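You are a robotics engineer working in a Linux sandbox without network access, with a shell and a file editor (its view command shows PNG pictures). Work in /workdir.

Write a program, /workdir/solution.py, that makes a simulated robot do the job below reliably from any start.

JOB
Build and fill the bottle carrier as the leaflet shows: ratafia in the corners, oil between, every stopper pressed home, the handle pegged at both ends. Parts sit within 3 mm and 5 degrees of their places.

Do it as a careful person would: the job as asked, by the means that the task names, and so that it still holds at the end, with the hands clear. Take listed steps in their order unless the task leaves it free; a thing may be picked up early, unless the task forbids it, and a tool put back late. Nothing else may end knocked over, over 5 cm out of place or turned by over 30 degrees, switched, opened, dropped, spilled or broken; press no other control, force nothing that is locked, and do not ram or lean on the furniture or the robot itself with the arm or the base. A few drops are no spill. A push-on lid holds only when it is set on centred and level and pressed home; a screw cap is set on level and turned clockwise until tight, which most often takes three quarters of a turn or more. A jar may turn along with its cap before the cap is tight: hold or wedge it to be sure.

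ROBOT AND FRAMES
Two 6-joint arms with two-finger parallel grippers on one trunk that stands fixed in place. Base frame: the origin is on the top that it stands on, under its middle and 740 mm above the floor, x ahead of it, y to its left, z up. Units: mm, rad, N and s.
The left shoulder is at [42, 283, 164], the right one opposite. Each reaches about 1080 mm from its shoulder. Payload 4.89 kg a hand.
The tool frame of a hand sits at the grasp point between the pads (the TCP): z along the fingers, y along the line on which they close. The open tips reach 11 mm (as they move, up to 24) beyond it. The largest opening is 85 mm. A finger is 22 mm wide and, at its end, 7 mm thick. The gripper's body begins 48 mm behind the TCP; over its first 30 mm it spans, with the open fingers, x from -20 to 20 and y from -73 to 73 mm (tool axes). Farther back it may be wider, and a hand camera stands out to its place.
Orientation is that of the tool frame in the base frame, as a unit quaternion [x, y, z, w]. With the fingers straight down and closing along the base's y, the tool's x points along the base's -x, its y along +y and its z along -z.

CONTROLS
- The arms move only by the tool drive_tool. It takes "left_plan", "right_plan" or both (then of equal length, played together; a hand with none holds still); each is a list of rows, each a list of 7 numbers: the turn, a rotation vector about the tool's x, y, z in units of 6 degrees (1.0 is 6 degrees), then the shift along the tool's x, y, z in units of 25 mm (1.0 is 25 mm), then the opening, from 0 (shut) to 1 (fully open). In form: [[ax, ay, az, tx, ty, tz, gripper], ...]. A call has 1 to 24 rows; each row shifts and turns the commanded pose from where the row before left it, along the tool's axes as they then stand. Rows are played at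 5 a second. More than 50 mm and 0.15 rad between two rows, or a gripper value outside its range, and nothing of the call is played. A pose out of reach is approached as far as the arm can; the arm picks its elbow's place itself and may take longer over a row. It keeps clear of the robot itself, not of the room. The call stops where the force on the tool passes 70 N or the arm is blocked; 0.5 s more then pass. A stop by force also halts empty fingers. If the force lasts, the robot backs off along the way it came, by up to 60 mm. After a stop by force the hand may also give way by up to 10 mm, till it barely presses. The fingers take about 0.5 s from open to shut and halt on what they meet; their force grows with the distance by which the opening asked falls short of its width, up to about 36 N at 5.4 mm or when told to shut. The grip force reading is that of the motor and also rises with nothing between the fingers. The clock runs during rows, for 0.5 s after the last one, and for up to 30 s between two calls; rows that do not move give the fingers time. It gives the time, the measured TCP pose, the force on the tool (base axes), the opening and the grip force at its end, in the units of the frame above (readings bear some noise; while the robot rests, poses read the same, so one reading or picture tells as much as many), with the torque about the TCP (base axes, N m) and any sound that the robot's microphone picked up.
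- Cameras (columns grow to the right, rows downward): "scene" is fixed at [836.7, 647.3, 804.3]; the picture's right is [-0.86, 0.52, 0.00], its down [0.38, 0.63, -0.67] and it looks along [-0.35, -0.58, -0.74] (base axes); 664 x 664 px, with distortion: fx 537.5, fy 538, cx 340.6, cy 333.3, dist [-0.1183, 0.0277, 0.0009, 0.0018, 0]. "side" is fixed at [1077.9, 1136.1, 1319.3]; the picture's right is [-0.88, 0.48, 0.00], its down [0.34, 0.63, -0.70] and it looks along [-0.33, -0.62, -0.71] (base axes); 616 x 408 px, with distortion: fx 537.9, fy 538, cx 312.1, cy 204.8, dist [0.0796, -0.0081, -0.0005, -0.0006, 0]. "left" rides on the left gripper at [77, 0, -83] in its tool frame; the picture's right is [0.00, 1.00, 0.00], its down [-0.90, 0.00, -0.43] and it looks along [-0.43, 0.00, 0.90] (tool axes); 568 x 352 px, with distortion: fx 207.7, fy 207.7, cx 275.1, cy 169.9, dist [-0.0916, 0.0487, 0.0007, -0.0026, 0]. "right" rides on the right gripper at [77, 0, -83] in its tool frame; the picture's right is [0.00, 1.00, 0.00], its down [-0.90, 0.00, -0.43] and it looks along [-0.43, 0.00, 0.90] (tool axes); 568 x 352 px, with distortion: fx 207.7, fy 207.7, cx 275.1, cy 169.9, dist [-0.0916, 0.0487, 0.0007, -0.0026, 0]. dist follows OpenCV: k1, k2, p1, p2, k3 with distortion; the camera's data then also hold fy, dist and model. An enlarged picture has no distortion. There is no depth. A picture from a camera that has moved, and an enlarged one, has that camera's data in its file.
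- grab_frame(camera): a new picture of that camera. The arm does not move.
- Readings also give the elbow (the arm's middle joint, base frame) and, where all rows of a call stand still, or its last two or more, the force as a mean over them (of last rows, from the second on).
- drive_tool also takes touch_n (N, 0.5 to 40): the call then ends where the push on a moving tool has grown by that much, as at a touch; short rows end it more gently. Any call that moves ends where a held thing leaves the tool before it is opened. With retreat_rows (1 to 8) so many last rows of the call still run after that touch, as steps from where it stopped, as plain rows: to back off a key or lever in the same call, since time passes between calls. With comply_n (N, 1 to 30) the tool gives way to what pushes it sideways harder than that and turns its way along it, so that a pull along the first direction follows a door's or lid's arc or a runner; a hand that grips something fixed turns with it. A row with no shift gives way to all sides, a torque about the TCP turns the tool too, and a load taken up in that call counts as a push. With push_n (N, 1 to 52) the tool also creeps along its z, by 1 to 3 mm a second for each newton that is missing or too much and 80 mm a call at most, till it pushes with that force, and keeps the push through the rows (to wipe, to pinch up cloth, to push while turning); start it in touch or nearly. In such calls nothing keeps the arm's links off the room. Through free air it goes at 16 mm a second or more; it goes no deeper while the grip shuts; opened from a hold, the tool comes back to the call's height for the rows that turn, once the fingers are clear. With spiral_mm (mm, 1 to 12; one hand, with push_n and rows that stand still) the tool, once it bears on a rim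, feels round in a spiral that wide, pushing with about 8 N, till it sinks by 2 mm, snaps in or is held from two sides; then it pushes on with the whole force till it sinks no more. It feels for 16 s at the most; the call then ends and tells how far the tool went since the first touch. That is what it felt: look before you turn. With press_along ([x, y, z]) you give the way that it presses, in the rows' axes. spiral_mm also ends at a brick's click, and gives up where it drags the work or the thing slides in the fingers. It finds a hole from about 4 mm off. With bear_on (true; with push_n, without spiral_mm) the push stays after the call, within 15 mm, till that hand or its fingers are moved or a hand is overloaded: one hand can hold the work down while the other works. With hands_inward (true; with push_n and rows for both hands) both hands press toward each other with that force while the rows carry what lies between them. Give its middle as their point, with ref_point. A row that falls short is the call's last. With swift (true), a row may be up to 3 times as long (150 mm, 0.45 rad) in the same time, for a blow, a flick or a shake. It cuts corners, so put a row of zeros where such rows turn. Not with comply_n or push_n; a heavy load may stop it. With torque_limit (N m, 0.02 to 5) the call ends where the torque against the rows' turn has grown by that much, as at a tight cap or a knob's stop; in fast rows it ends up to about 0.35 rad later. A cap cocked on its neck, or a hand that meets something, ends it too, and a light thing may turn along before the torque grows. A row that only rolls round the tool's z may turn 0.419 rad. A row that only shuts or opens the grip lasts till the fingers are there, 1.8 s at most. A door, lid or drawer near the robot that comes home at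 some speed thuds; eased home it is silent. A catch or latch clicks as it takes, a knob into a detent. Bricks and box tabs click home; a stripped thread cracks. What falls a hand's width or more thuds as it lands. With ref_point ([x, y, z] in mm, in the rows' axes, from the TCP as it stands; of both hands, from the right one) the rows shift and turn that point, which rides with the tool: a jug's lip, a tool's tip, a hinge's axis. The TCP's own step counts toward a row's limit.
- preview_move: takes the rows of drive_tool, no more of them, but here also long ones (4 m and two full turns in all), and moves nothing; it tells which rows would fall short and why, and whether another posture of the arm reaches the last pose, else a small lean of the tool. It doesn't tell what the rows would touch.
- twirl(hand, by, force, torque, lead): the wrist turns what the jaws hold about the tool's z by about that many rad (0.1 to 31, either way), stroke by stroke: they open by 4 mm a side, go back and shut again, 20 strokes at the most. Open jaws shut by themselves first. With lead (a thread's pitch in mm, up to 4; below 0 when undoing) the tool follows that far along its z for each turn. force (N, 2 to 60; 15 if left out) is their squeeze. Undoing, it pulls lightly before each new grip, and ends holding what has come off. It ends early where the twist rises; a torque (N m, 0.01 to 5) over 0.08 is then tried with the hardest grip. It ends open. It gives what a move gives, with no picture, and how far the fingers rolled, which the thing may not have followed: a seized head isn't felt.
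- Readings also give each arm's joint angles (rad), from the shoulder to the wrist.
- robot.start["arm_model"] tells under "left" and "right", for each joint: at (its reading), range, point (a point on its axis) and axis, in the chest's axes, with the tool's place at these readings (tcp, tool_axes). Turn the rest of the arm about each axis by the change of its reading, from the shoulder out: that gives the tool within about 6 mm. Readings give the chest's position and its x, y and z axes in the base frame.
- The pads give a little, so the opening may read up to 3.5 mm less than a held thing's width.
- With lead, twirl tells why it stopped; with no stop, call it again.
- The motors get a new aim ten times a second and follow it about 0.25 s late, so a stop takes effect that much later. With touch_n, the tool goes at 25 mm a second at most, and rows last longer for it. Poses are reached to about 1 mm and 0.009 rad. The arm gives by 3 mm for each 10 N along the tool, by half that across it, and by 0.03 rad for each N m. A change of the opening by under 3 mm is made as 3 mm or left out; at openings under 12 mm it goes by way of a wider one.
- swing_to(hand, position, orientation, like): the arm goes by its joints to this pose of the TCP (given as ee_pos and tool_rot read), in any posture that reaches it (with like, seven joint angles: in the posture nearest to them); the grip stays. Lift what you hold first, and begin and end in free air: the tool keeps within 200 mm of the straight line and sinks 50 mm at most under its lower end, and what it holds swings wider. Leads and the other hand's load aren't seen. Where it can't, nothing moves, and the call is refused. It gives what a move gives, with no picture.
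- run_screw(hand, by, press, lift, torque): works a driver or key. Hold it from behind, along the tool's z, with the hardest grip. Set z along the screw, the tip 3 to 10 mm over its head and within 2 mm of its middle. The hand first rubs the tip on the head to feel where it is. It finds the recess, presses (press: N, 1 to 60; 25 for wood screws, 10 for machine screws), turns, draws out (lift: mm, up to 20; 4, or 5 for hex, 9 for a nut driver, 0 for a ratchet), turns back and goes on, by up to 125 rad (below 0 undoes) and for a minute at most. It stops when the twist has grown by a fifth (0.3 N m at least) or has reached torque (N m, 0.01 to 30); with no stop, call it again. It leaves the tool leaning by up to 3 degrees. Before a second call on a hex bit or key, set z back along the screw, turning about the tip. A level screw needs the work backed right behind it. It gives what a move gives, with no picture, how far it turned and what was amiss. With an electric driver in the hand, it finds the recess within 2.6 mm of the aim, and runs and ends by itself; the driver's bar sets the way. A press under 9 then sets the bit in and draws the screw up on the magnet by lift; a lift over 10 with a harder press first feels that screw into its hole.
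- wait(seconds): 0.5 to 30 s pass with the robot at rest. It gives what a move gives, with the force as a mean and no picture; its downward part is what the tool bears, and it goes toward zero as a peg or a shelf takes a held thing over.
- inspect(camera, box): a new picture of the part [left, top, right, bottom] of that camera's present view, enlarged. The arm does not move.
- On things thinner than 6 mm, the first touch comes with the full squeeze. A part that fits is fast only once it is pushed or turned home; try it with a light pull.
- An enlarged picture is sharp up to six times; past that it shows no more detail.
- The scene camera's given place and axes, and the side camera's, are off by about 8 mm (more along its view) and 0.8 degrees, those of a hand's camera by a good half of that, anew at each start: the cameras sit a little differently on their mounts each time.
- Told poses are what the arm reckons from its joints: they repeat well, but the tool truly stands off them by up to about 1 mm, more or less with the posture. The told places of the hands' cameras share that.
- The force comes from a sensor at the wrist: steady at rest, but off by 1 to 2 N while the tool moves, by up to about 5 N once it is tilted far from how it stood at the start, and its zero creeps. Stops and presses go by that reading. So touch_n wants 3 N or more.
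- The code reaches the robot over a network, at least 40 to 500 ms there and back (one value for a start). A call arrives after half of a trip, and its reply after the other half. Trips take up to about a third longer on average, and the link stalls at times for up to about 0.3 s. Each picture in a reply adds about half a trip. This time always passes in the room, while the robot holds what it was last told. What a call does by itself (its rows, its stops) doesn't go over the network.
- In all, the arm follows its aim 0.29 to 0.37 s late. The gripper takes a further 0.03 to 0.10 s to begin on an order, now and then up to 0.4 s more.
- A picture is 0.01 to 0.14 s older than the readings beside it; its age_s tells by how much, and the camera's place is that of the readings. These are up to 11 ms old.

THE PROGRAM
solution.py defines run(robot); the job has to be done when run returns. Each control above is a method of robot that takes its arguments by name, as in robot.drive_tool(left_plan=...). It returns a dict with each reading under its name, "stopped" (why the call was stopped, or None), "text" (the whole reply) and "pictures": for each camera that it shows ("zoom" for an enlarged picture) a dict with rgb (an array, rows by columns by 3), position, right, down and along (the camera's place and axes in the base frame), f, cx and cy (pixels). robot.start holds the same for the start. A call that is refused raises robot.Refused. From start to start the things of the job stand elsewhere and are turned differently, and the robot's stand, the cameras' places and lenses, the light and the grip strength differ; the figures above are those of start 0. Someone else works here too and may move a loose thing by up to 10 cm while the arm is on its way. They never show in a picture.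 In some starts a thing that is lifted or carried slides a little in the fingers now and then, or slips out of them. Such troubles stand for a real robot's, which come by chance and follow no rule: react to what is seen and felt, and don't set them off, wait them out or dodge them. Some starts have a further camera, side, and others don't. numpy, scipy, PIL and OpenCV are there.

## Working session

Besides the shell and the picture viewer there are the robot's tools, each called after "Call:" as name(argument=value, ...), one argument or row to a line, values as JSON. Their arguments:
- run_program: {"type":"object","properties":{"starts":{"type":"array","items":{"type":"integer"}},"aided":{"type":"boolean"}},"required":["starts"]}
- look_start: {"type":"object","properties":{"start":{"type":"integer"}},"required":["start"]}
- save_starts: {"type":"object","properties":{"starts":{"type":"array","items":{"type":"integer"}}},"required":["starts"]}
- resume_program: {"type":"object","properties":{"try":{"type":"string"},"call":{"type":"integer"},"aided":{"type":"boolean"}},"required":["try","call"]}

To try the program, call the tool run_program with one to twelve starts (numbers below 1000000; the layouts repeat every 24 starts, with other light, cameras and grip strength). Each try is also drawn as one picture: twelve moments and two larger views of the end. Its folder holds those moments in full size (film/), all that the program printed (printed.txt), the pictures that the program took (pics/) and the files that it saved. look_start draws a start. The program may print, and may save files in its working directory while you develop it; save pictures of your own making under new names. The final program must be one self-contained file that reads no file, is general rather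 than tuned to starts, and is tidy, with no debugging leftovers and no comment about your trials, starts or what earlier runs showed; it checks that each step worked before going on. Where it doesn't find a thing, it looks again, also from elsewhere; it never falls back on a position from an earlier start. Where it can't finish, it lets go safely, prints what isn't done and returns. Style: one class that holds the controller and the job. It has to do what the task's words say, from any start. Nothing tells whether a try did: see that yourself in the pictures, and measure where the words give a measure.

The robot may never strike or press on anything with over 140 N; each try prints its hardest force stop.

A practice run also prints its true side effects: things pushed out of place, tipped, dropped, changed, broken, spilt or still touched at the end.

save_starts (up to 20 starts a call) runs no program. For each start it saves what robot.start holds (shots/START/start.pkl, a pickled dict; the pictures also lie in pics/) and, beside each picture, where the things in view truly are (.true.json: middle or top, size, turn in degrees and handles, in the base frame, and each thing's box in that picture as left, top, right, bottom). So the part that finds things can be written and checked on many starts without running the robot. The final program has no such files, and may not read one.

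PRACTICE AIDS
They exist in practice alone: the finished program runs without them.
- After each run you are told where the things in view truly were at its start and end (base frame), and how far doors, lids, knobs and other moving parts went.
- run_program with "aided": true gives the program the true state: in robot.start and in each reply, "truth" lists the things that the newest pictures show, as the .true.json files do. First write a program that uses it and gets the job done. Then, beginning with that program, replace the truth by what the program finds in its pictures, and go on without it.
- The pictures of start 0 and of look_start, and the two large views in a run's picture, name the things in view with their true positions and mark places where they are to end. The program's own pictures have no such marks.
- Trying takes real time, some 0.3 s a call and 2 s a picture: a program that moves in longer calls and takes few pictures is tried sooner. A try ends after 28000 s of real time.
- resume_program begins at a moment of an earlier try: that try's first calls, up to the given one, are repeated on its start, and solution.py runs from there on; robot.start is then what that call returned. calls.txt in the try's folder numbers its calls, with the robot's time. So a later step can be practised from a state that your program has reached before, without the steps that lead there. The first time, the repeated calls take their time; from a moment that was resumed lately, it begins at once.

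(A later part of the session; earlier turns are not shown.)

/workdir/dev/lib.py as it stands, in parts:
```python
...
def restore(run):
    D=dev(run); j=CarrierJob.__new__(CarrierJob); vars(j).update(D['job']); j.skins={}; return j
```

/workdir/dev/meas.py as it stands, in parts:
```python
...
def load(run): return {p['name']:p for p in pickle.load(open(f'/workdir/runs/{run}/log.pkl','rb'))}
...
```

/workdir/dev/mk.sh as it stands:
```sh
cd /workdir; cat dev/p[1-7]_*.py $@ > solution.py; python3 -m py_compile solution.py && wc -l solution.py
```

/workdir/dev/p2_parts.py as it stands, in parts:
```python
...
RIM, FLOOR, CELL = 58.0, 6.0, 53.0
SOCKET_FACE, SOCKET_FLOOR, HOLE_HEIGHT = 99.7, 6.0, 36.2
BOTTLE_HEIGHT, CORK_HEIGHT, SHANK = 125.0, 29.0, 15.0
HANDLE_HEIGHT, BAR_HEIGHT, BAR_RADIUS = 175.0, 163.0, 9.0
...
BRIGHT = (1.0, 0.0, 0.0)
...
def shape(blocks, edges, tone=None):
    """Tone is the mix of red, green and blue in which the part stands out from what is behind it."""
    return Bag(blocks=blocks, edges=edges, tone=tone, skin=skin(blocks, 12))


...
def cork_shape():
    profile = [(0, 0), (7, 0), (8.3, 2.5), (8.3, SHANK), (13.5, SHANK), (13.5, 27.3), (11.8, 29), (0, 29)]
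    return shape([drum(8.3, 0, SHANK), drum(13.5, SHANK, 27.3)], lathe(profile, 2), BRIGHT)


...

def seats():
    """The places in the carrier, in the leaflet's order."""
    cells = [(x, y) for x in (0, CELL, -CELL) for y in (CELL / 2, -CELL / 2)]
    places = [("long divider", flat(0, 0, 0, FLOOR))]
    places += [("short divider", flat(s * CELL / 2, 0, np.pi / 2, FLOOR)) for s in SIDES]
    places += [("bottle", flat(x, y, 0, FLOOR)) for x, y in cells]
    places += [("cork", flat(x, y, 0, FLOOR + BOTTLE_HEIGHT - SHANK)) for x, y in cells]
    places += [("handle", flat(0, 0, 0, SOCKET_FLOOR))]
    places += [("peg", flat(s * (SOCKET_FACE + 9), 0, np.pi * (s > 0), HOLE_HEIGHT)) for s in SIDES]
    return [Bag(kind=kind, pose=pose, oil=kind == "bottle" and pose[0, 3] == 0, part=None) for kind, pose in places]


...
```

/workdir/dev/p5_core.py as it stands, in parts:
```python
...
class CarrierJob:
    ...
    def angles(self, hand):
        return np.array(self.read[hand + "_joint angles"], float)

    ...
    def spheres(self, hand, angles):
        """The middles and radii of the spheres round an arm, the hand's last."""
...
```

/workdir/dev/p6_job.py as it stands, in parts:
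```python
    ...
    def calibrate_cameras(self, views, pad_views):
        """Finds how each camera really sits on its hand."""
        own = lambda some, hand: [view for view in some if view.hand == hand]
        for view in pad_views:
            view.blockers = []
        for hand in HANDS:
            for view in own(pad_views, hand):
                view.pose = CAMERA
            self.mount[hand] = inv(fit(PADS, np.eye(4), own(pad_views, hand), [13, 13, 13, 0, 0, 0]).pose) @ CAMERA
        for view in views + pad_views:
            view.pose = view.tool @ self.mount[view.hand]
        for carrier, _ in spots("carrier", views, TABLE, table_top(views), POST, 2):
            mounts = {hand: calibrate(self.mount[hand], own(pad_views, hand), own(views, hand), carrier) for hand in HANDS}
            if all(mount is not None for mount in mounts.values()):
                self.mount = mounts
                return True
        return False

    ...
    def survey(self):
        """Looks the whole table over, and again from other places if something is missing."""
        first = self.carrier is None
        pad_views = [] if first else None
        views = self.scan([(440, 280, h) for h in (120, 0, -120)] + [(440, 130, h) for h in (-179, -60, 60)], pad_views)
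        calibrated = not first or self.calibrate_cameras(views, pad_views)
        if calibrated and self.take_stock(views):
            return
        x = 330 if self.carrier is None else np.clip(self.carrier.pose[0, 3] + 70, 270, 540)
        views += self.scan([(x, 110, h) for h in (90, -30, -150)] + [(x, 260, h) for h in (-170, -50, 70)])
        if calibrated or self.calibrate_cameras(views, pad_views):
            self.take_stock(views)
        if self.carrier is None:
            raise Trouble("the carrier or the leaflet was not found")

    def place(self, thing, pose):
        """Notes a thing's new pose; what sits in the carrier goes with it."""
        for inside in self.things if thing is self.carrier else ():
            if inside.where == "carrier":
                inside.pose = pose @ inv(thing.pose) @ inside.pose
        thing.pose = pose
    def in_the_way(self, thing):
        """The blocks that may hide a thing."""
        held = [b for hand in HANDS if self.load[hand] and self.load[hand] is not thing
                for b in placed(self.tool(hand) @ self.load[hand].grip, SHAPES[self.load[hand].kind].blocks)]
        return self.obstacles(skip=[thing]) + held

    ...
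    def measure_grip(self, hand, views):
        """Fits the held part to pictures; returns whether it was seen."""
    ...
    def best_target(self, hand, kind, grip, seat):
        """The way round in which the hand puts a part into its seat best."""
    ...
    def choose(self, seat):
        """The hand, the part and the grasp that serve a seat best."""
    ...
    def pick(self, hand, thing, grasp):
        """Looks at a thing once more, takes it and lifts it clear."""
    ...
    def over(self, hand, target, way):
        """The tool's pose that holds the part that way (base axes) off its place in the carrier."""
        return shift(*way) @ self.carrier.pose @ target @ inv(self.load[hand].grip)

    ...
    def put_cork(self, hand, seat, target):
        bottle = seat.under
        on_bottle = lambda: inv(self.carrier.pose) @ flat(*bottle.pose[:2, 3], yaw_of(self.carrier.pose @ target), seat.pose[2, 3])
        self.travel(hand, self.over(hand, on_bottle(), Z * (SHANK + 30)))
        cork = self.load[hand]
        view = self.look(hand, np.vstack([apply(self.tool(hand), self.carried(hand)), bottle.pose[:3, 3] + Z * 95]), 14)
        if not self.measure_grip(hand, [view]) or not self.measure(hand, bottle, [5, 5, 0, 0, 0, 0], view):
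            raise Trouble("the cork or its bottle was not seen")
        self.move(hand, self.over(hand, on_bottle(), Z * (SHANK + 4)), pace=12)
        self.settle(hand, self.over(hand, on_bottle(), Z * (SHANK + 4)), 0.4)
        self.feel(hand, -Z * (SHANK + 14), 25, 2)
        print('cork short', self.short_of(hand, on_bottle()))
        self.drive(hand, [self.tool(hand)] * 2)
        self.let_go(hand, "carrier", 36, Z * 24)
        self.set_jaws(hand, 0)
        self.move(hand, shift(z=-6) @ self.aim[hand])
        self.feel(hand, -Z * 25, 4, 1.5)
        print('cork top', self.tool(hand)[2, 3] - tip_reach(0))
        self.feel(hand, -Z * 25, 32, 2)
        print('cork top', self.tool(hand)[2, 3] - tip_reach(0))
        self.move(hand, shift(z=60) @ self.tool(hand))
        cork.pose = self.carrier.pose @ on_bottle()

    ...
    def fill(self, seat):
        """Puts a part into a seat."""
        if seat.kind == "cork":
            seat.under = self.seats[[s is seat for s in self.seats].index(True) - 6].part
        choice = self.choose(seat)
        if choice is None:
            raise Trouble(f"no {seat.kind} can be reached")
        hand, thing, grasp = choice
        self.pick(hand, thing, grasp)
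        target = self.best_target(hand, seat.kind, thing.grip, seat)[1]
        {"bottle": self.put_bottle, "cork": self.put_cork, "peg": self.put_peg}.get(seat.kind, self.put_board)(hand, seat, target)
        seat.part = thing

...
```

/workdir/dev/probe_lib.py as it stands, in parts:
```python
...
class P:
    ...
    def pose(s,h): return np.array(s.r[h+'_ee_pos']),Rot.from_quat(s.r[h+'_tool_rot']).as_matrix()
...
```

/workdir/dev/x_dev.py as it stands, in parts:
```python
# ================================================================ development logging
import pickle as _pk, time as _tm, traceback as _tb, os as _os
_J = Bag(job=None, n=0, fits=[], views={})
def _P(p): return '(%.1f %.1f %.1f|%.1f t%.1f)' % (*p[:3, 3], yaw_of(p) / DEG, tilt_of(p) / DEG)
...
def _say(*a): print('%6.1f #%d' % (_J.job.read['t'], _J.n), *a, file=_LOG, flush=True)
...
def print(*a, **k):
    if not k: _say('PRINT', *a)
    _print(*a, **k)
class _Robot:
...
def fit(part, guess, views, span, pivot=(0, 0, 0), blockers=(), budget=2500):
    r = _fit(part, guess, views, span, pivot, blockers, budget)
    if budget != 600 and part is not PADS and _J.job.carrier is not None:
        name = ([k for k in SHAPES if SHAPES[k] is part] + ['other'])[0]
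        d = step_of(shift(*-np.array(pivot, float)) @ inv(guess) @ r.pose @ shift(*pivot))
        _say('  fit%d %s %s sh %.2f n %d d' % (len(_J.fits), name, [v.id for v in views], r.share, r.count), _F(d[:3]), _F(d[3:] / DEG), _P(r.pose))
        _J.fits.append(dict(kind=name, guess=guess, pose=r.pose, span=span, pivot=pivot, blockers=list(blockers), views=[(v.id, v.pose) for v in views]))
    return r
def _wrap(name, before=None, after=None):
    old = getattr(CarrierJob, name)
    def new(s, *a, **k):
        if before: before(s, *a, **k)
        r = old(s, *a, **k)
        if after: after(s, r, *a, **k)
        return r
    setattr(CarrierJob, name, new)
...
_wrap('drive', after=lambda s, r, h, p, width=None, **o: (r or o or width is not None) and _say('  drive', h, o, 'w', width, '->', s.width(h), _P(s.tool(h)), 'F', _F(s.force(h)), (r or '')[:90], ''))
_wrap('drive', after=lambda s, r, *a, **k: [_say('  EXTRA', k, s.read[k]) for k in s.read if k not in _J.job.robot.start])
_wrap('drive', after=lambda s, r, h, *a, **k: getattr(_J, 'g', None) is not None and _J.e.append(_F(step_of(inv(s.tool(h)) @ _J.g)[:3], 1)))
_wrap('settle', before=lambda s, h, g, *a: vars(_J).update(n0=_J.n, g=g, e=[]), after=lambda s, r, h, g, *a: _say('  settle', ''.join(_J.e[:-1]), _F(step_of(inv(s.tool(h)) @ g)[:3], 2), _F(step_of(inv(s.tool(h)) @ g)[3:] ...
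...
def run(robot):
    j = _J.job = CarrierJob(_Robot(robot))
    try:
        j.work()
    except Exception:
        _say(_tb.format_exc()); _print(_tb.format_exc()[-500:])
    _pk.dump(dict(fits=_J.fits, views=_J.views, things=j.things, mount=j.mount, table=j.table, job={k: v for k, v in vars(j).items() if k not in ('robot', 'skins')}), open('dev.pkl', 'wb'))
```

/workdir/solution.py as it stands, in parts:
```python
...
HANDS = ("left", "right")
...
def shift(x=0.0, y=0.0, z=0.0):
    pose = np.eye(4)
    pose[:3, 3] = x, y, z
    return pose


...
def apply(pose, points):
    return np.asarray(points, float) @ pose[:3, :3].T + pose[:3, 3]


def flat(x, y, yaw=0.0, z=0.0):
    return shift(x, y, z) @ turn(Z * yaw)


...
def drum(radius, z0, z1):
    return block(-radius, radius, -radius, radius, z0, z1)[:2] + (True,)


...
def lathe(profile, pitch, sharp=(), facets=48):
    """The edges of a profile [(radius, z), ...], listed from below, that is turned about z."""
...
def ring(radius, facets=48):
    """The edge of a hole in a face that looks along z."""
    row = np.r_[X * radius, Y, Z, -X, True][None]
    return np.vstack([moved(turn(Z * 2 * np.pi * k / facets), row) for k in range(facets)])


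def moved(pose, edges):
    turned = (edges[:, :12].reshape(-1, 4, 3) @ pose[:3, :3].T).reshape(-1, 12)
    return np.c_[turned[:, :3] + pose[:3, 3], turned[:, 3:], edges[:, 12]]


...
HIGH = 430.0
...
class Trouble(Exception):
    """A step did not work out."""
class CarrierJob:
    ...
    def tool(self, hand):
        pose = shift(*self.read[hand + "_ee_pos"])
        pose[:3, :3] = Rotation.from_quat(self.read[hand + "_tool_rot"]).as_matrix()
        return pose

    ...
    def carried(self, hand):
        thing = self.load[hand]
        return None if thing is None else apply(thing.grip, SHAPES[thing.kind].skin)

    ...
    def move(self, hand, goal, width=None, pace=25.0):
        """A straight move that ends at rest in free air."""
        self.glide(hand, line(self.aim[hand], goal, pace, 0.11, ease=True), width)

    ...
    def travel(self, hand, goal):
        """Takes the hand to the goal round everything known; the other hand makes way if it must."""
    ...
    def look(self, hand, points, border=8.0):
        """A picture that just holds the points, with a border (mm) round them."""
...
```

View /tmp/m.png

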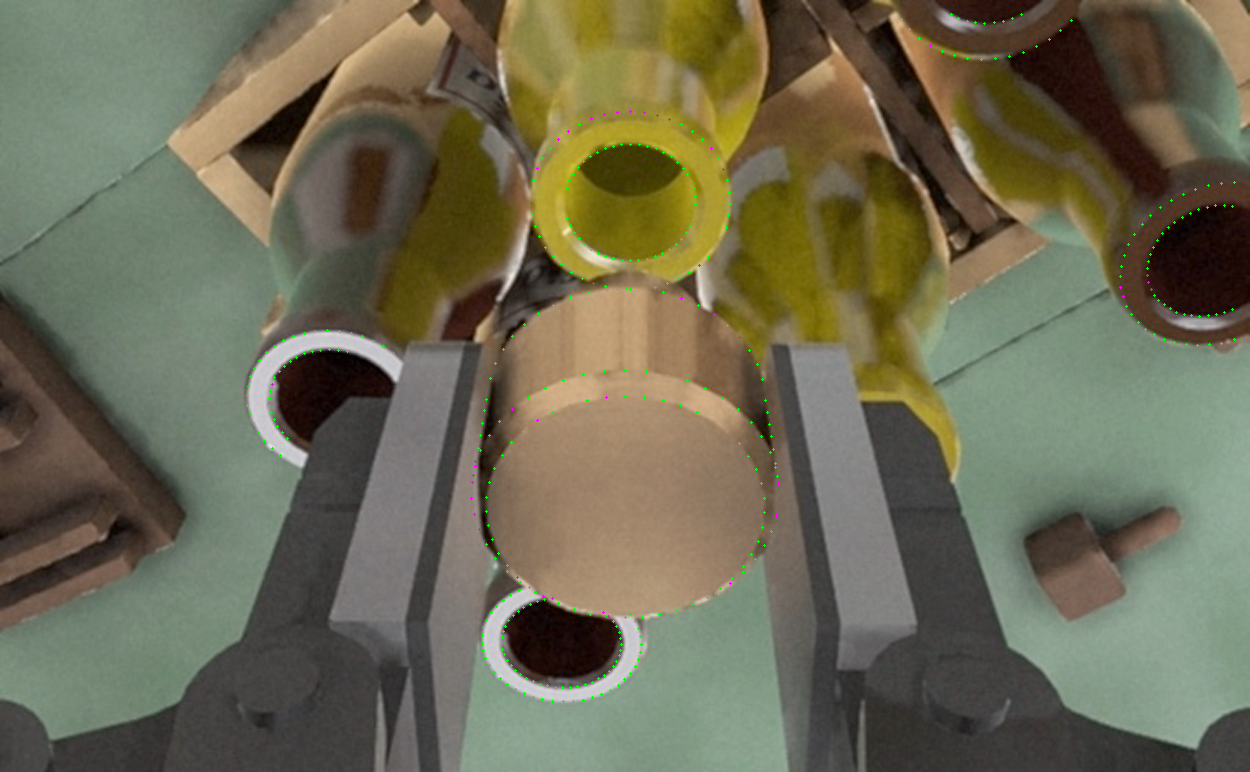

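```bash
cd /workdir; python3 - <<'E'
import re
p='dev/p2_parts.py'; s=open(p).read()
s=s.replace("125.0, 29.0, 15.0","125.0, 29.0, 14.0")
s=s.replace('''    profile = [(0, 0), (7, 0), (8.3, 2.5), (8.3, SHANK), (13.5, SHANK), (13.5, 27.3), (11.8, 29), (0, 29)]
    return shape([drum(8.3, 0, SHANK), drum(13.5, SHANK, 27.3)], lathe(profile, 2), BRIGHT)
''','''    head = [(0, SHANK), (13.4, SHANK), (13.4, 27.4), (11.9, CORK_HEIGHT), (0, CORK_HEIGHT)]
    return shape([drum(8.3, 0, SHANK), drum(13.4, SHANK, 27.4)], lathe(head, 2, sharp=(2, 3)))
''')
s=s.replace('''def seats():''','''MOUTH = Bag(blocks=[], tone=None, edges=np.vstack([moved(shift(z=BOTTLE_HEIGHT - 0.9), ring(8.4)),
                                                   moved(shift(z=BOTTLE_HEIGHT), ring(12.1))]))


def seats():''')
open(p,'w').write(s)
p='dev/p6_job.py'; s=open(p).read()
a=s.index("        self.travel(hand, self.over(hand, on_bottle(), Z * (SHANK + 30)))"); b=s.index("        self.move(hand, self.over(hand, on_bottle(), Z * (SHANK + 4)), pace=12)")
s=s[:a]+'''        self.travel(hand, self.over(hand, on_bottle(), Z * (SHANK + 34)))
        cork = self.load[hand]
        view = self.look(hand, np.vstack([apply(self.tool(hand), self.carried(hand)), bottle.pose[:3, 3] + Z * 95]), 14)
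        if not self.measure_grip(hand, [view]):
            raise Trouble("the cork was not seen in the fingers")
        mouth = fit(MOUTH, flat(*bottle.pose[:2, 3], 0, FLOOR), [view], [5, 5, 0, 0, 0, 0], blockers=self.in_the_way(bottle))
        if mouth.share < 0.5 or mouth.count < 30:
            raise Trouble("the bottle's mouth was not seen")
        bottle.pose = mouth.pose
'''+s[b:]
a=s.index("        choice = self.choose(seat)"); b=s.index("        target = self.best_target(hand, seat.kind, thing.grip, seat)[1]")
s=s[:a]+'''        hand = next((h for h in HANDS if self.load[h]), None)
        if hand is None:
            choice = self.choose(seat)
            if choice is None:
                raise Trouble(f"no {seat.kind} can be reached")
            hand = choice[0]
            self.pick(*choice)
        thing = self.load[hand]
'''+s[b:]
s=s.replace('''        for hand in HANDS:
            self.move(hand, shift(z=HIGH - self.aim[hand][2, 3]) @ self.aim[hand])
        self.survey()
        for seat in self.seats:
            self.fill(seat)
''','''        if self.carrier is None:
            for hand in HANDS:
                self.move(hand, shift(z=HIGH - self.aim[hand][2, 3]) @ self.aim[hand])
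            self.survey()
        for seat in self.seats:
            if seat.part is None:
                self.fill(seat)
''')
open(p,'w').write(s)
p='dev/x_dev.py'; s=open(p).read()
s=s.replace('''_wrap('drive', after=lambda s, r, *a, **k: [_say('  EXTRA', k, s.read[k]) for k in s.read if k not in _J.job.robot.start])
''','''_wrap('drive', after=lambda s, r, *a, **k: [_say('  EXTRA', k, s.read[k]) for k in s.read if k not in _KNOWN and not any(w in k for w in ('mean force', 'joints allow', 'stopped in row'))])
_KNOWN = {'t', 'text', 'stopped', 'pictures', 'chest position', 'chest axes', 'truth'} | {h + '_' + k for h in HANDS for k in ('ee_pos', 'tool_rot', 'force', 'torque', 'width', 'grasp_force', 'joint angles', 'elbow')}
def _state(j): return _pk.dumps({k: ({h: {a: (np.zeros(b.shape, 'u1') if a == 'rgb' else b) for a, b in v[h].items()} for h in HANDS} if k == 'lens' else v) for k, v in vars(j).items() if k not in ('robot', 'skins', 'read')})
def _check(s, *a): _J.checks[_J.n] = _zl.compress(_state(s)); _say('CHECK')
_wrap('fill', before=_check)
_wrap('pick', after=_check)
''')
s=s.replace("import pickle as _pk,","import zlib as _zl, base64 as _b64, pickle as _pk,").replace("fits=[], views={})","fits=[], views={}, checks={})")
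s=s.replace('''    j = _J.job = CarrierJob(_Robot(robot))
''','''    if '_RESUME' in globals():
        j = _J.job = CarrierJob.__new__(CarrierJob)
        vars(j).update(_pk.loads(_zl.decompress(_b64.b64decode(_RESUME[1]))), robot=_Robot(robot), skins={}, read=robot.start)
        _J.n = _RESUME[0]
        for old, new in zip(j.seats, seats()): old.pose = new.pose
        if '_patch' in globals(): _patch(j)
    else:
        j = _J.job = CarrierJob(_Robot(robot))
''')
s=s.replace("dict(fits=_J.fits,","dict(checks=_J.checks, fits=_J.fits,")
open(p,'w').write(s)
E
cat > dev/res.py <<'E'
# usage: res.py RUN CALL [extra files]: builds solution.py that resumes from that checkpoint
import sys,glob,pickle,zlib,base64,os,numpy as np
D=pickle.load(open(glob.glob(f'/workdir/runs/{sys.argv[1]}*/dev.pkl')[0],'rb')); n=int(sys.argv[2])
if n in D.get('checks',{}): z=D['checks'][n]
else:
    print('final state used; checks:',list(D.get('checks',{})))
    st={k:v for k,v in D['job'].items() if k!='read'}
    for h in st['lens']: st['lens'][h]['rgb']=np.zeros(st['lens'][h]['rgb'].shape,'u1')
    z=zlib.compress(pickle.dumps(st))
open('/tmp/x_res.py','w').write(f'_RESUME = ({n}, {base64.b64encode(z)!r})\n')
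os.system('sh /workdir/dev/mk.sh dev/x_dev.py /tmp/x_res.py '+' '.join(sys.argv[3:]))
E
python3 dev/res.py 012 254; tail -4 runs/012_start3/calls.txt
```

```text
1480 solution.py
final state used; checks: []
251 579.5 s drive_tool
252 583.2 s drive_tool
253 588.4 s drive_tool
254 588.7 s inspect
```

Call:
resume_program(
  try="012_start3",
  call=254,
)

```text
start 3: the program ran to its end; ended at 975 s after 175 calls; force stops 0; side effects: bc handle is still touched; picture: runs/013_start3/film.png
truly, at the start (base frame, mm): wooden bottle carrier middle [438.0, 37.0, 29.0], turned 93.0 degrees; long divider middle [365.0, -185.0, 37.0], turned 83.0 degrees; short divider middle [454.0, -196.0, 37.0], turned 83.0 degrees; short divider middle [410.0, -190.0, 37.0], turned 83.0 degrees; small ratafia bottle middle [584.0, -93.0, 63.0], turned -86.0 degrees; small oil bottle middle [519.0, -201.0, 63.0], turned 101.0 degrees; small ratafia bottle middle [532.0, -291.0, 63.0], turned 94.0 degrees; small ratafia bottle middle [498.0, 220.0, 63.0], turned 105.0 degrees; small oil bottle middle [480.0, 348.0, 63.0], turned 89.0 degrees; small ratafia bottle middle [611.0, 246.0, 63.0], turned 83.0 degrees; carrier handle middle [464.0, 475.0, 100.0], turned 178.0 degrees; handle peg middle [615.0, 45.0, 9.0], turned -90.0 degrees; handle peg middle [559.0, 111.0, 9.0], turned -84.0 degrees; cork stopper middle [368.0, 191.0, 21.0], turned 75.0 degrees; cork stopper middle [381.0, 237.0, 21.0], turned 75.0 degrees; cork stopper middle [393.0, 284.0, 21.0], turned 75.0 degrees
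truly, at the end (base frame, mm): wooden bottle carrier middle [437.0, 38.0, 29.0], turned 92.0 degrees; long divider middle [437.0, 38.0, 31.0], turned 92.0 degrees; short divider middle [437.0, 12.0, 31.0], turned 2.0 degrees; short divider middle [435.0, 65.0, 31.0], turned -178.0 degrees; small ratafia bottle middle [466.0, -15.0, 69.0], turned -143.0 degrees; small oil bottle middle [463.0, 40.0, 69.0], turned 133.0 degrees; small ratafia bottle middle [414.0, -15.0, 69.0], turned 157.0 degrees; small ratafia bottle middle [462.0, 93.0, 69.0], turned 108.0 degrees; small oil bottle middle [412.0, 36.0, 69.0], turned 61.0 degrees; small ratafia bottle middle [409.0, 89.0, 69.0], turned 25.0 degrees; carrier handle middle [436.0, 39.0, 167.0], turned 93.0 degrees; handle peg middle [615.0, 45.0, 9.0], turned -90.0 degrees; handle peg middle [559.0, 111.0, 9.0], turned -84.0 degrees; cork stopper middle [414.0, -15.0, 132.0], turned 70.0 degrees; cork stopper middle [462.0, 93.0, 132.0], turned -59.0 degrees; cork stopper middle [412.0, 36.0, 132.0], turned 141.0 degrees
cork short -1.124786401145471
cork top 147.0708444937757
cork top 145.6708444937757
cork short -1.3098158771582007
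cork top 147.27084449377568
cork top 145.9708444937757
cork short -2.188344770311687
cork top 147.0708444937757
cork top 146.0708444937757
cork short -1.823724391553526
cork top 146.8708444937757
cork top 145.77084449377568
cork short -1.3852346345477855
cork top 146.9708444937757
cork top 145.6708444937757
cork short -1.0433776180368994
cork top 147.0708444937757
cork top 145.77084449377568
, ends), place[:3, 1])
  File "solution.py", line 1445, in new
    r = old(s, *a, **k)
  File "solution.py", line 1279, in watch
    self.glide(free, poses)
    ~~~~~~~~~~^^^^^^^^^^^^^
  File "solution.py", line 990, in glide
    raise Trouble(f"the {hand} hand did not get where it was sent: {stopped}")
<run_path>.Trouble: the right hand did not get where it was sent: stopped in row 17 (right hand): the arm was blocked (upper arm on something outside); the commanded pose is now the measured one
```

```bash
cd /workdir; cut -c1-250 runs/013_start3/log.txt | head -24; echo ...;  cut -c1-250 runs/013_start3/log.txt | tail -50
```

```text
 588.7 #254 CHECK
 592.2 #256   fit0 cork [0] sh 0.87 n 111 d [-0.2 -0.2 1.4] [-0.0 -0.6 -0.0] (410.4 36.2 166.2|2.2 t0.7)
 592.2 #256   fit1 other [0] sh 0.86 n 78 d [1.8 -1.1 0.0] [0.0 0.0 0.0] (411.4 35.8 6.0|0.0 t0.0)
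 602.2 #262   settle [0.4 0.2 0.4][-0.6 -0.4 -1.0][0.2 0.3 0.4][0.0 -0.6 0.4] [-0.50 0.79 0.37] [-0.08 -0.18 -0.25]
 606.0 #263   drive left {'touch_n': 25} w None -> 26.9 (412.5 34.9 154.9|-178.1 t0.5) F [-0.7 3.6 19.7]  
 606.0 #263   short -1.12
 606.0 #263 PRINT cork short -1.124786401145471
 609.2 #265   drive left {} w 36 -> 36.4 (412.5 35.0 155.2|-178.1 t0.5) F [0.0 1.2 0.0]  
 613.1 #267   drive left {} w 0 -> 0.0 (412.3 35.3 179.4|-178.1 t0.5) F [0.3 1.0 -0.5]  
 616.8 #269   drive left {'touch_n': 4} w None -> 0.0 (412.4 35.0 171.0|-178.1 t0.5) F [-0.1 1.6 1.3] stopped in row 4 (left hand): the force on the tool changed by as much as was asked; the c 
 616.8 #269 PRINT cork top 147.0708444937757
 619.6 #270   drive left {'touch_n': 32} w None -> 0.0 (412.8 34.6 169.6|-177.9 t0.4) F [-0.9 1.8 2.2] stopped in row 10 (left hand): the force on the tool changed by as much as was asked; the  
 619.6 #270   EXTRA heard snap
 619.6 #270 PRINT cork top 145.6708444937757
 622.0 #271 CHECK
 622.0 #271 PICK left cork (346.4 296.7 6.0|0.0 t0.0) heading 45 cpu 9
 631.0 #272   drive left {} w 38 -> 38.1 (413.0 34.5 229.6|-177.9 t0.5) F [-0.8 1.7 -0.4]  
 635.0 #274   fit2 cork [1] sh 0.98 n 129 d [0.2 -0.3 0.0] [0.0 0.0 0.0] (346.6 296.4 6.0|0.0 t0.0)
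 644.8 #280   settle [-0.3 0.6 -0.3][0.9 -0.7 0.8][-0.4 0.9 -0.4][-0.6 -0.5 -0.4] [0.58 -0.53 0.63] [0.04 -0.11 0.28]
 647.1 #281   drive left {'touch_n': 6} w None -> 38.1 (346.7 296.7 46.8|-134.7 t0.1) F [0.0 2.1 0.6]  
 648.5 #282   settle  [0.16 -0.11 0.43] [0.02 0.26 -0.08]
 650.3 #283   drive left {} w 0 -> 26.9 (346.6 296.7 46.8|-135.1 t0.3) F [0.4 0.9 -0.1]  
 652.7 #284 CHECK
 658.3 #286   fit3 cork [2] sh 0.87 n 110 d [-0.2 -0.1 0.3] [0.0 0.2 -0.0] (461.3 38.8 164.6|-12.9 t0.3)
...
 899.9 #397 CHECK
 905.9 #399   fit15 cork [10] sh 0.90 n 113 d [-0.2 -0.0 0.8] [-0.0 0.2 -0.0] (464.3 -14.6 165.0|9.6 t0.4)
 905.9 #399   fit16 other [10] sh 0.81 n 73 d [0.7 -0.8 0.0] [0.0 0.0 0.0] (465.7 -15.0 6.0|0.0 t0.0)
 916.0 #405   settle [0.1 0.6 0.2][-0.1 -0.3 -0.0][-0.1 -0.3 -0.2][-0.2 -0.4 -0.2] [0.12 0.75 0.66] [0.03 -0.25 -0.15]
 919.8 #406   drive left {'touch_n': 25} w None -> 26.9 (467.3 -15.4 155.4|-148.1 t0.3) F [-1.3 3.3 19.4]  
 919.8 #406   short -1.04
 919.8 #406 PRINT cork short -1.0433776180368994
 923.1 #408   drive left {} w 36 -> 36.4 (467.3 -15.4 154.9|-148.0 t0.3) F [0.0 1.8 0.2]  
 927.0 #410   drive left {} w 0 -> 0.0 (467.1 -15.1 178.4|-148.0 t0.3) F [-0.9 1.6 -0.7]  
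 930.8 #412   drive left {'touch_n': 4} w None -> 0.0 (467.2 -15.4 171.0|-148.0 t0.3) F [0.5 1.0 0.9] stopped in row 5 (left hand): the force on the tool changed by as much as was asked; the c 
 930.8 #412 PRINT cork top 147.0708444937757
 933.7 #413   drive left {'touch_n': 32} w None -> 0.0 (467.9 -15.7 169.7|-148.0 t0.3) F [-0.5 1.7 1.4] stopped in row 10 (left hand): the force on the tool changed by as much as was asked; the  
 933.7 #413   EXTRA heard snap
 933.7 #413 PRINT cork top 145.77084449377568
 936.1 #414 CHECK
 936.1 #414 PICK left handle (464.0 475.0 12.0|178.5 t0.0) heading -1 cpu 26
 938.0 #415   drive left {} w 42 -> 42.0 (467.6 -15.5 229.3|-148.0 t0.5) F [-0.2 2.0 -1.2]  
 942.0 #417   fit17 handle [11] sh 0.99 n 189 d [-0.5 -0.5 -0.0] [-0.1 0.0 -0.0] (464.5 475.4 12.0|178.5 t0.1)
 945.3 #418   settle  [0.51 0.09 0.26] [-0.13 -0.00 0.02]
 947.7 #419   drive left {'touch_n': 6} w None -> 42.0 (465.0 474.9 190.2|178.5 t0.0) F [-0.1 2.3 -0.2]  
 954.6 #424   settle [-0.1 -0.6 -0.1][-0.4 1.0 -0.0][-0.0 -0.8 -0.1][0.7 0.1 -0.0] [-0.69 -0.07 -0.14] [-0.13 -0.00 0.02]
 956.5 #425   drive left {} w 0 -> 18.0 (463.9 475.1 190.3|178.1 t0.0) F [-0.3 2.0 0.0]  
 958.9 #426 CHECK
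 974.6 #429   drive right {} w None -> 38.1 (345.3 -57.1 219.8|179.8 t20.7) F [-3.9 2.2 -0.2] stopped in row 17 (right hand): the arm was blocked (upper arm on something outside); the  
 974.6 #429   EXTRA the right upper arm leant on something, up to 131 N 
 974.6 #429   EXTRA hardest press of base, trunk or arm so far 113 N
 974.6 #429   EXTRA stops so far 1
 974.6 #429 Traceback (most recent call last):
  File "solution.py", line 1476, in run
    j.work()
    ~~~~~~^^
  File "solution.py", line 1405, in work
    self.fill(seat)
    ~~~~~~~~~^^^^^^
  File "solution.py", line 1445, in new
    r = old(s, *a, **k)
  File "solution.py", line 1395, in fill
    {"bottle": self.put_bottle, "cork": self.put_cork, "peg": self.put_peg}.get(seat.kind, self.put_board)(hand, seat, target)
    ~~~~~~~~~~~~~~~~~~~~~~~~~~~~~~~~~~~~~~~~~~~~~~~~~~~~~~~~~~~~~~~~~~~~~~~~~~~~~~~~~~~~~~~~~~~~~~~~~~~~~~^^^^^^^^^^^^^^^^^^^^
  File "solution.py", line 1315, in put_board
    watched = self.watch(hand, apply(shift(z=depth + 10) @ place, ends), place[:3, 1])
  File "solution.py", line 1445, in new
    r = old(s, *a, **k)
  File "solution.py", line 1279, in watch
    self.glide(free, poses)
    ~~~~~~~~~~^^^^^^^^^^^^^
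  File "solution.py", line 990, in glide
    raise Trouble(f"the {hand} hand did not get where it was sent: {stopped}")
<run_path>.Trouble: the right hand did not get where it was sent: stopped in row 17 (right hand): the arm was blocked (upper arm on something outside); the commanded pose is now the measured one
```

View /workdir/runs/013_start3/film.png

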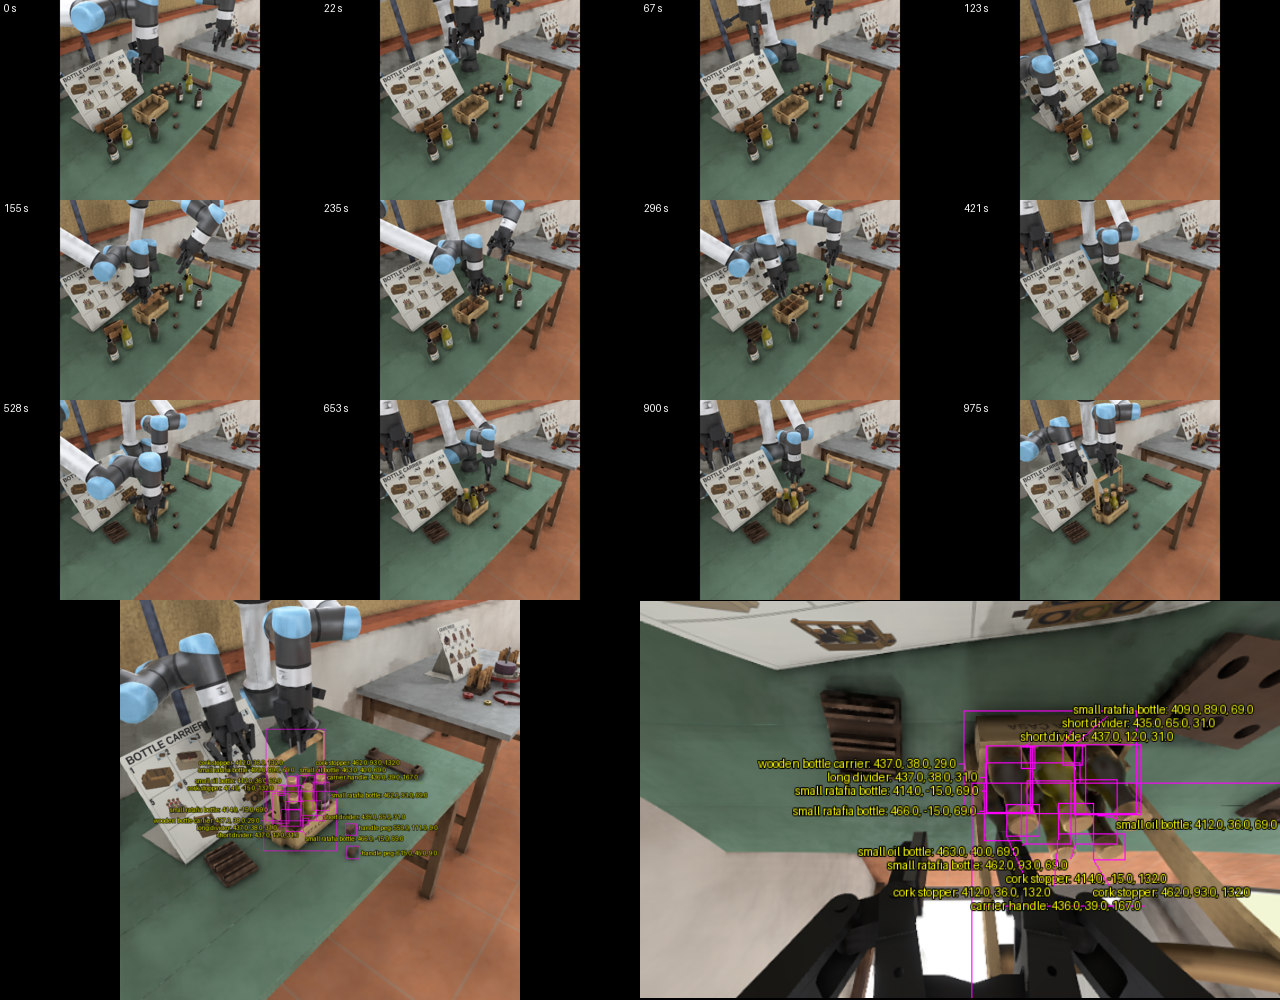

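```bash
cd /workdir; ls runs/013_start3/film; cat > /tmp/t.py <<'E'
exec(open('/workdir/dev/lib.py').read())
j=restore('013')
np.set_printoptions(precision=2,suppress=True)
print(j.read['text'])
m,r=j.spheres('right',j.angles('right'))
print(np.c_[m,r,np.r_[j.arms['right'].links,[9]*6]][:34])
E
python3 /tmp/t.py
```

```text
00_0s.png
01_22s.png
02_67s.png
03_123s.png
04_155s.png
05_235s.png
06_296s.png
07_421s.png
08_528s.png
09_653s.png
10_900s.png
11_975s.png
t: 974.6
left_ee_pos: [436.2, 39.0, 257.7]
left_tool_rot: [0.692, 0.722, -0.001, -0.002]
left_force: [-0.7, 1.6, -1.0]
left_torque: [-0.22, -0.06, -0.02]
left_width: 18.0
left_grasp_force: 32.7
left_joint angles: [0.538, 0.087, 0.0, 1.707, 1.789, 1.569, -0.99]
left_elbow: [89.1, 395.1, 587.1]
right_ee_pos: [345.3, -57.1, 219.8]
right_tool_rot: [0.002, 0.984, -0.003, 0.18]
right_force: [-3.9, 2.2, -0.2]
right_torque: [-0.25, -0.43, -0.06]
right_width: 38.1
right_grasp_force: 0.1
right_joint angles: [0.74, -0.138, 0.0, 2.143, 2.272, 1.815, 0.712]
right_elbow: [12.0, -454.1, 585.1]
right joints allow a turn about the tool's z of: [2.269, -3.665]
the right upper arm leant on something, up to 131 N
chest position: [-0.1, 0.2, 164.0]
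chest axes: [[1.0, -0.0006, 0.0], [0.0006, 1.0, -0.0005], [0.0, 0.0005, 1.0]]
hardest press of base, trunk or arm so far: 113 N
stops so far: 1
stopped in row 17 (right hand): the arm was blocked (upper arm on something outside); the commanded pose is now the measured one
[[  60.   -419.9    44.     70.      0.  ]
 [  60.   -419.9    72.     70.      0.  ]
 [  60.   -419.9   100.     70.      0.  ]
 [  60.   -419.9   128.     70.      0.  ]
 [  60.   -419.9   156.     70.      0.  ]
 [  60.   -419.9   184.     70.      0.  ]
 [  60.   -419.9   164.     64.      0.  ]
 [  42.24 -400.45  164.     64.      0.  ]
 [  24.47 -381.    164.     64.      0.  ]
 [   6.71 -361.55  164.     64.      0.  ]
 [ -11.05 -342.1   164.     64.      0.  ]
 [ -28.81 -322.65  164.     64.      0.  ]
 [ -46.58 -303.19  164.     64.      0.  ]
 [ -33.09 -317.96  164.     56.      1.  ]
 [ -35.96 -320.59  192.07   56.      1.  ]
 [ -38.84 -323.22  220.14   56.      1.  ]
 [ -41.71 -325.85  248.21   56.      1.  ]
 [ -44.58 -328.47  276.27   56.      1.  ]
 [ -47.46 -331.1   304.34   56.      1.  ]
 [ -50.33 -333.73  332.41   56.      1.  ]
 [ -53.21 -336.36  360.48   56.      1.  ]
 [ -56.08 -338.99  388.55   56.      1.  ]
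 [ -58.95 -341.61  416.62   56.      1.  ]
 [ -61.83 -344.24  444.69   56.      1.  ]
 [ -64.7  -346.87  472.76   56.      1.  ]
 [ -67.57 -349.5   500.82   56.      1.  ]
 [ -70.45 -352.12  528.89   56.      1.  ]
 [ -73.32 -354.75  556.96   56.      1.  ]
 [ -76.2  -357.38  585.03   56.      1.  ]
 [ -86.31 -346.3   585.03   62.      3.  ]
 [ -66.62 -367.86  585.03   62.      3.  ]
 [ -46.93 -389.43  585.03   62.      3.  ]
 [ -27.24 -410.99  585.03   62.      3.  ]
 [  -7.55 -432.55  585.03   62.      3.  ]]
```

View /workdir/runs/013_start3/film/11_975s.png

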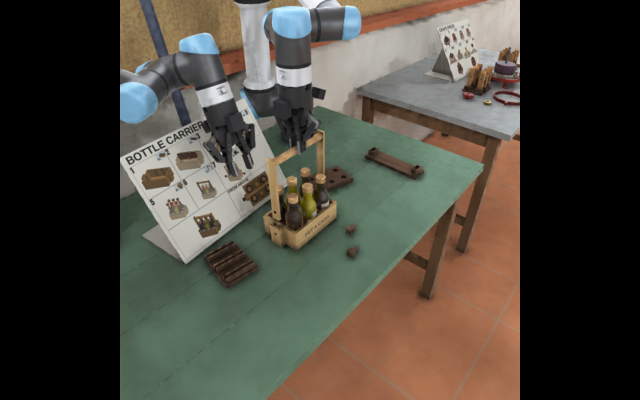

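```bash
cd /workdir; python3 - <<'E'
exec(open('/workdir/dev/lib.py').read())
import glob
print(glob.glob('/workdir/shots/*/pics/*side.png')[:30]); print(glob.glob('/workdir/shots/3/*/*'))
E
```

```text
['/workdir/shots/3/pics/000_side.png', '/workdir/shots/23/pics/000_side.png', '/workdir/shots/8/pics/000_side.png', '/workdir/shots/5/pics/000_side.png', '/workdir/shots/17/pics/000_side.png', '/workdir/shots/21/pics/000_side.png', '/workdir/shots/9/pics/000_side.png', '/workdir/shots/2/pics/000_side.png', '/workdir/shots/11/pics/000_side.png', '/workdir/shots/13/pics/000_side.png', '/workdir/shots/6/pics/000_side.png', '/workdir/shots/14/pics/000_side.png', '/workdir/shots/19/pics/000_side.png', '/workdir/shots/7/pics/000_side.png', '/workdir/shots/0/pics/000_side.png', '/workdir/shots/22/pics/000_side.png', '/workdir/shots/20/pics/000_side.png', '/workdir/shots/10/pics/000_side.png', '/workdir/shots/18/pics/000_side.png', '/workdir/shots/15/pics/000_side.png', '/workdir/shots/12/pics/000_side.png', '/workdir/shots/16/pics/000_side.png', '/workdir/shots/4/pics/000_side.png', '/workdir/shots/1/pics/000_side.png']
['/workdir/shots/3/pics/000_scene.png', '/workdir/shots/3/pics/000_left.json', '/workdir/shots/3/pics/000_left.png', '/workdir/shots/3/pics/000_side.true.json', '/workdir/shots/3/pics/000_scene.json', '/workdir/shots/3/pics/000_scene.true.json', '/workdir/shots/3/pics/000_right.true.json', '/workdir/shots/3/pics/000_right.png', '/workdir/shots/3/pics/000_left.true.json', '/workdir/shots/3/pics/000_side.json', '/workdir/shots/3/pics/000_right.json', '/workdir/shots/3/pics/000_side.png']
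```

```bash
cd /workdir; python3 - <<'E'
exec(open('/workdir/dev/lib.py').read())
ims=[cv2.resize(cv2.imread(f'/workdir/shots/3/pics/000_{c}.png'),None,fx=1.5,fy=1.5) for c in ('side',)]
ims.append(cv2.imread('/workdir/shots/3/pics/000_scene.png'))
H=max(i.shape[0] for i in ims); cv2.imwrite('/tmp/m.png',np.hstack([cv2.copyMakeBorder(i,0,H-i.shape[0],0,0,0) for i in ims]))
E
```

```text
(no output)
```

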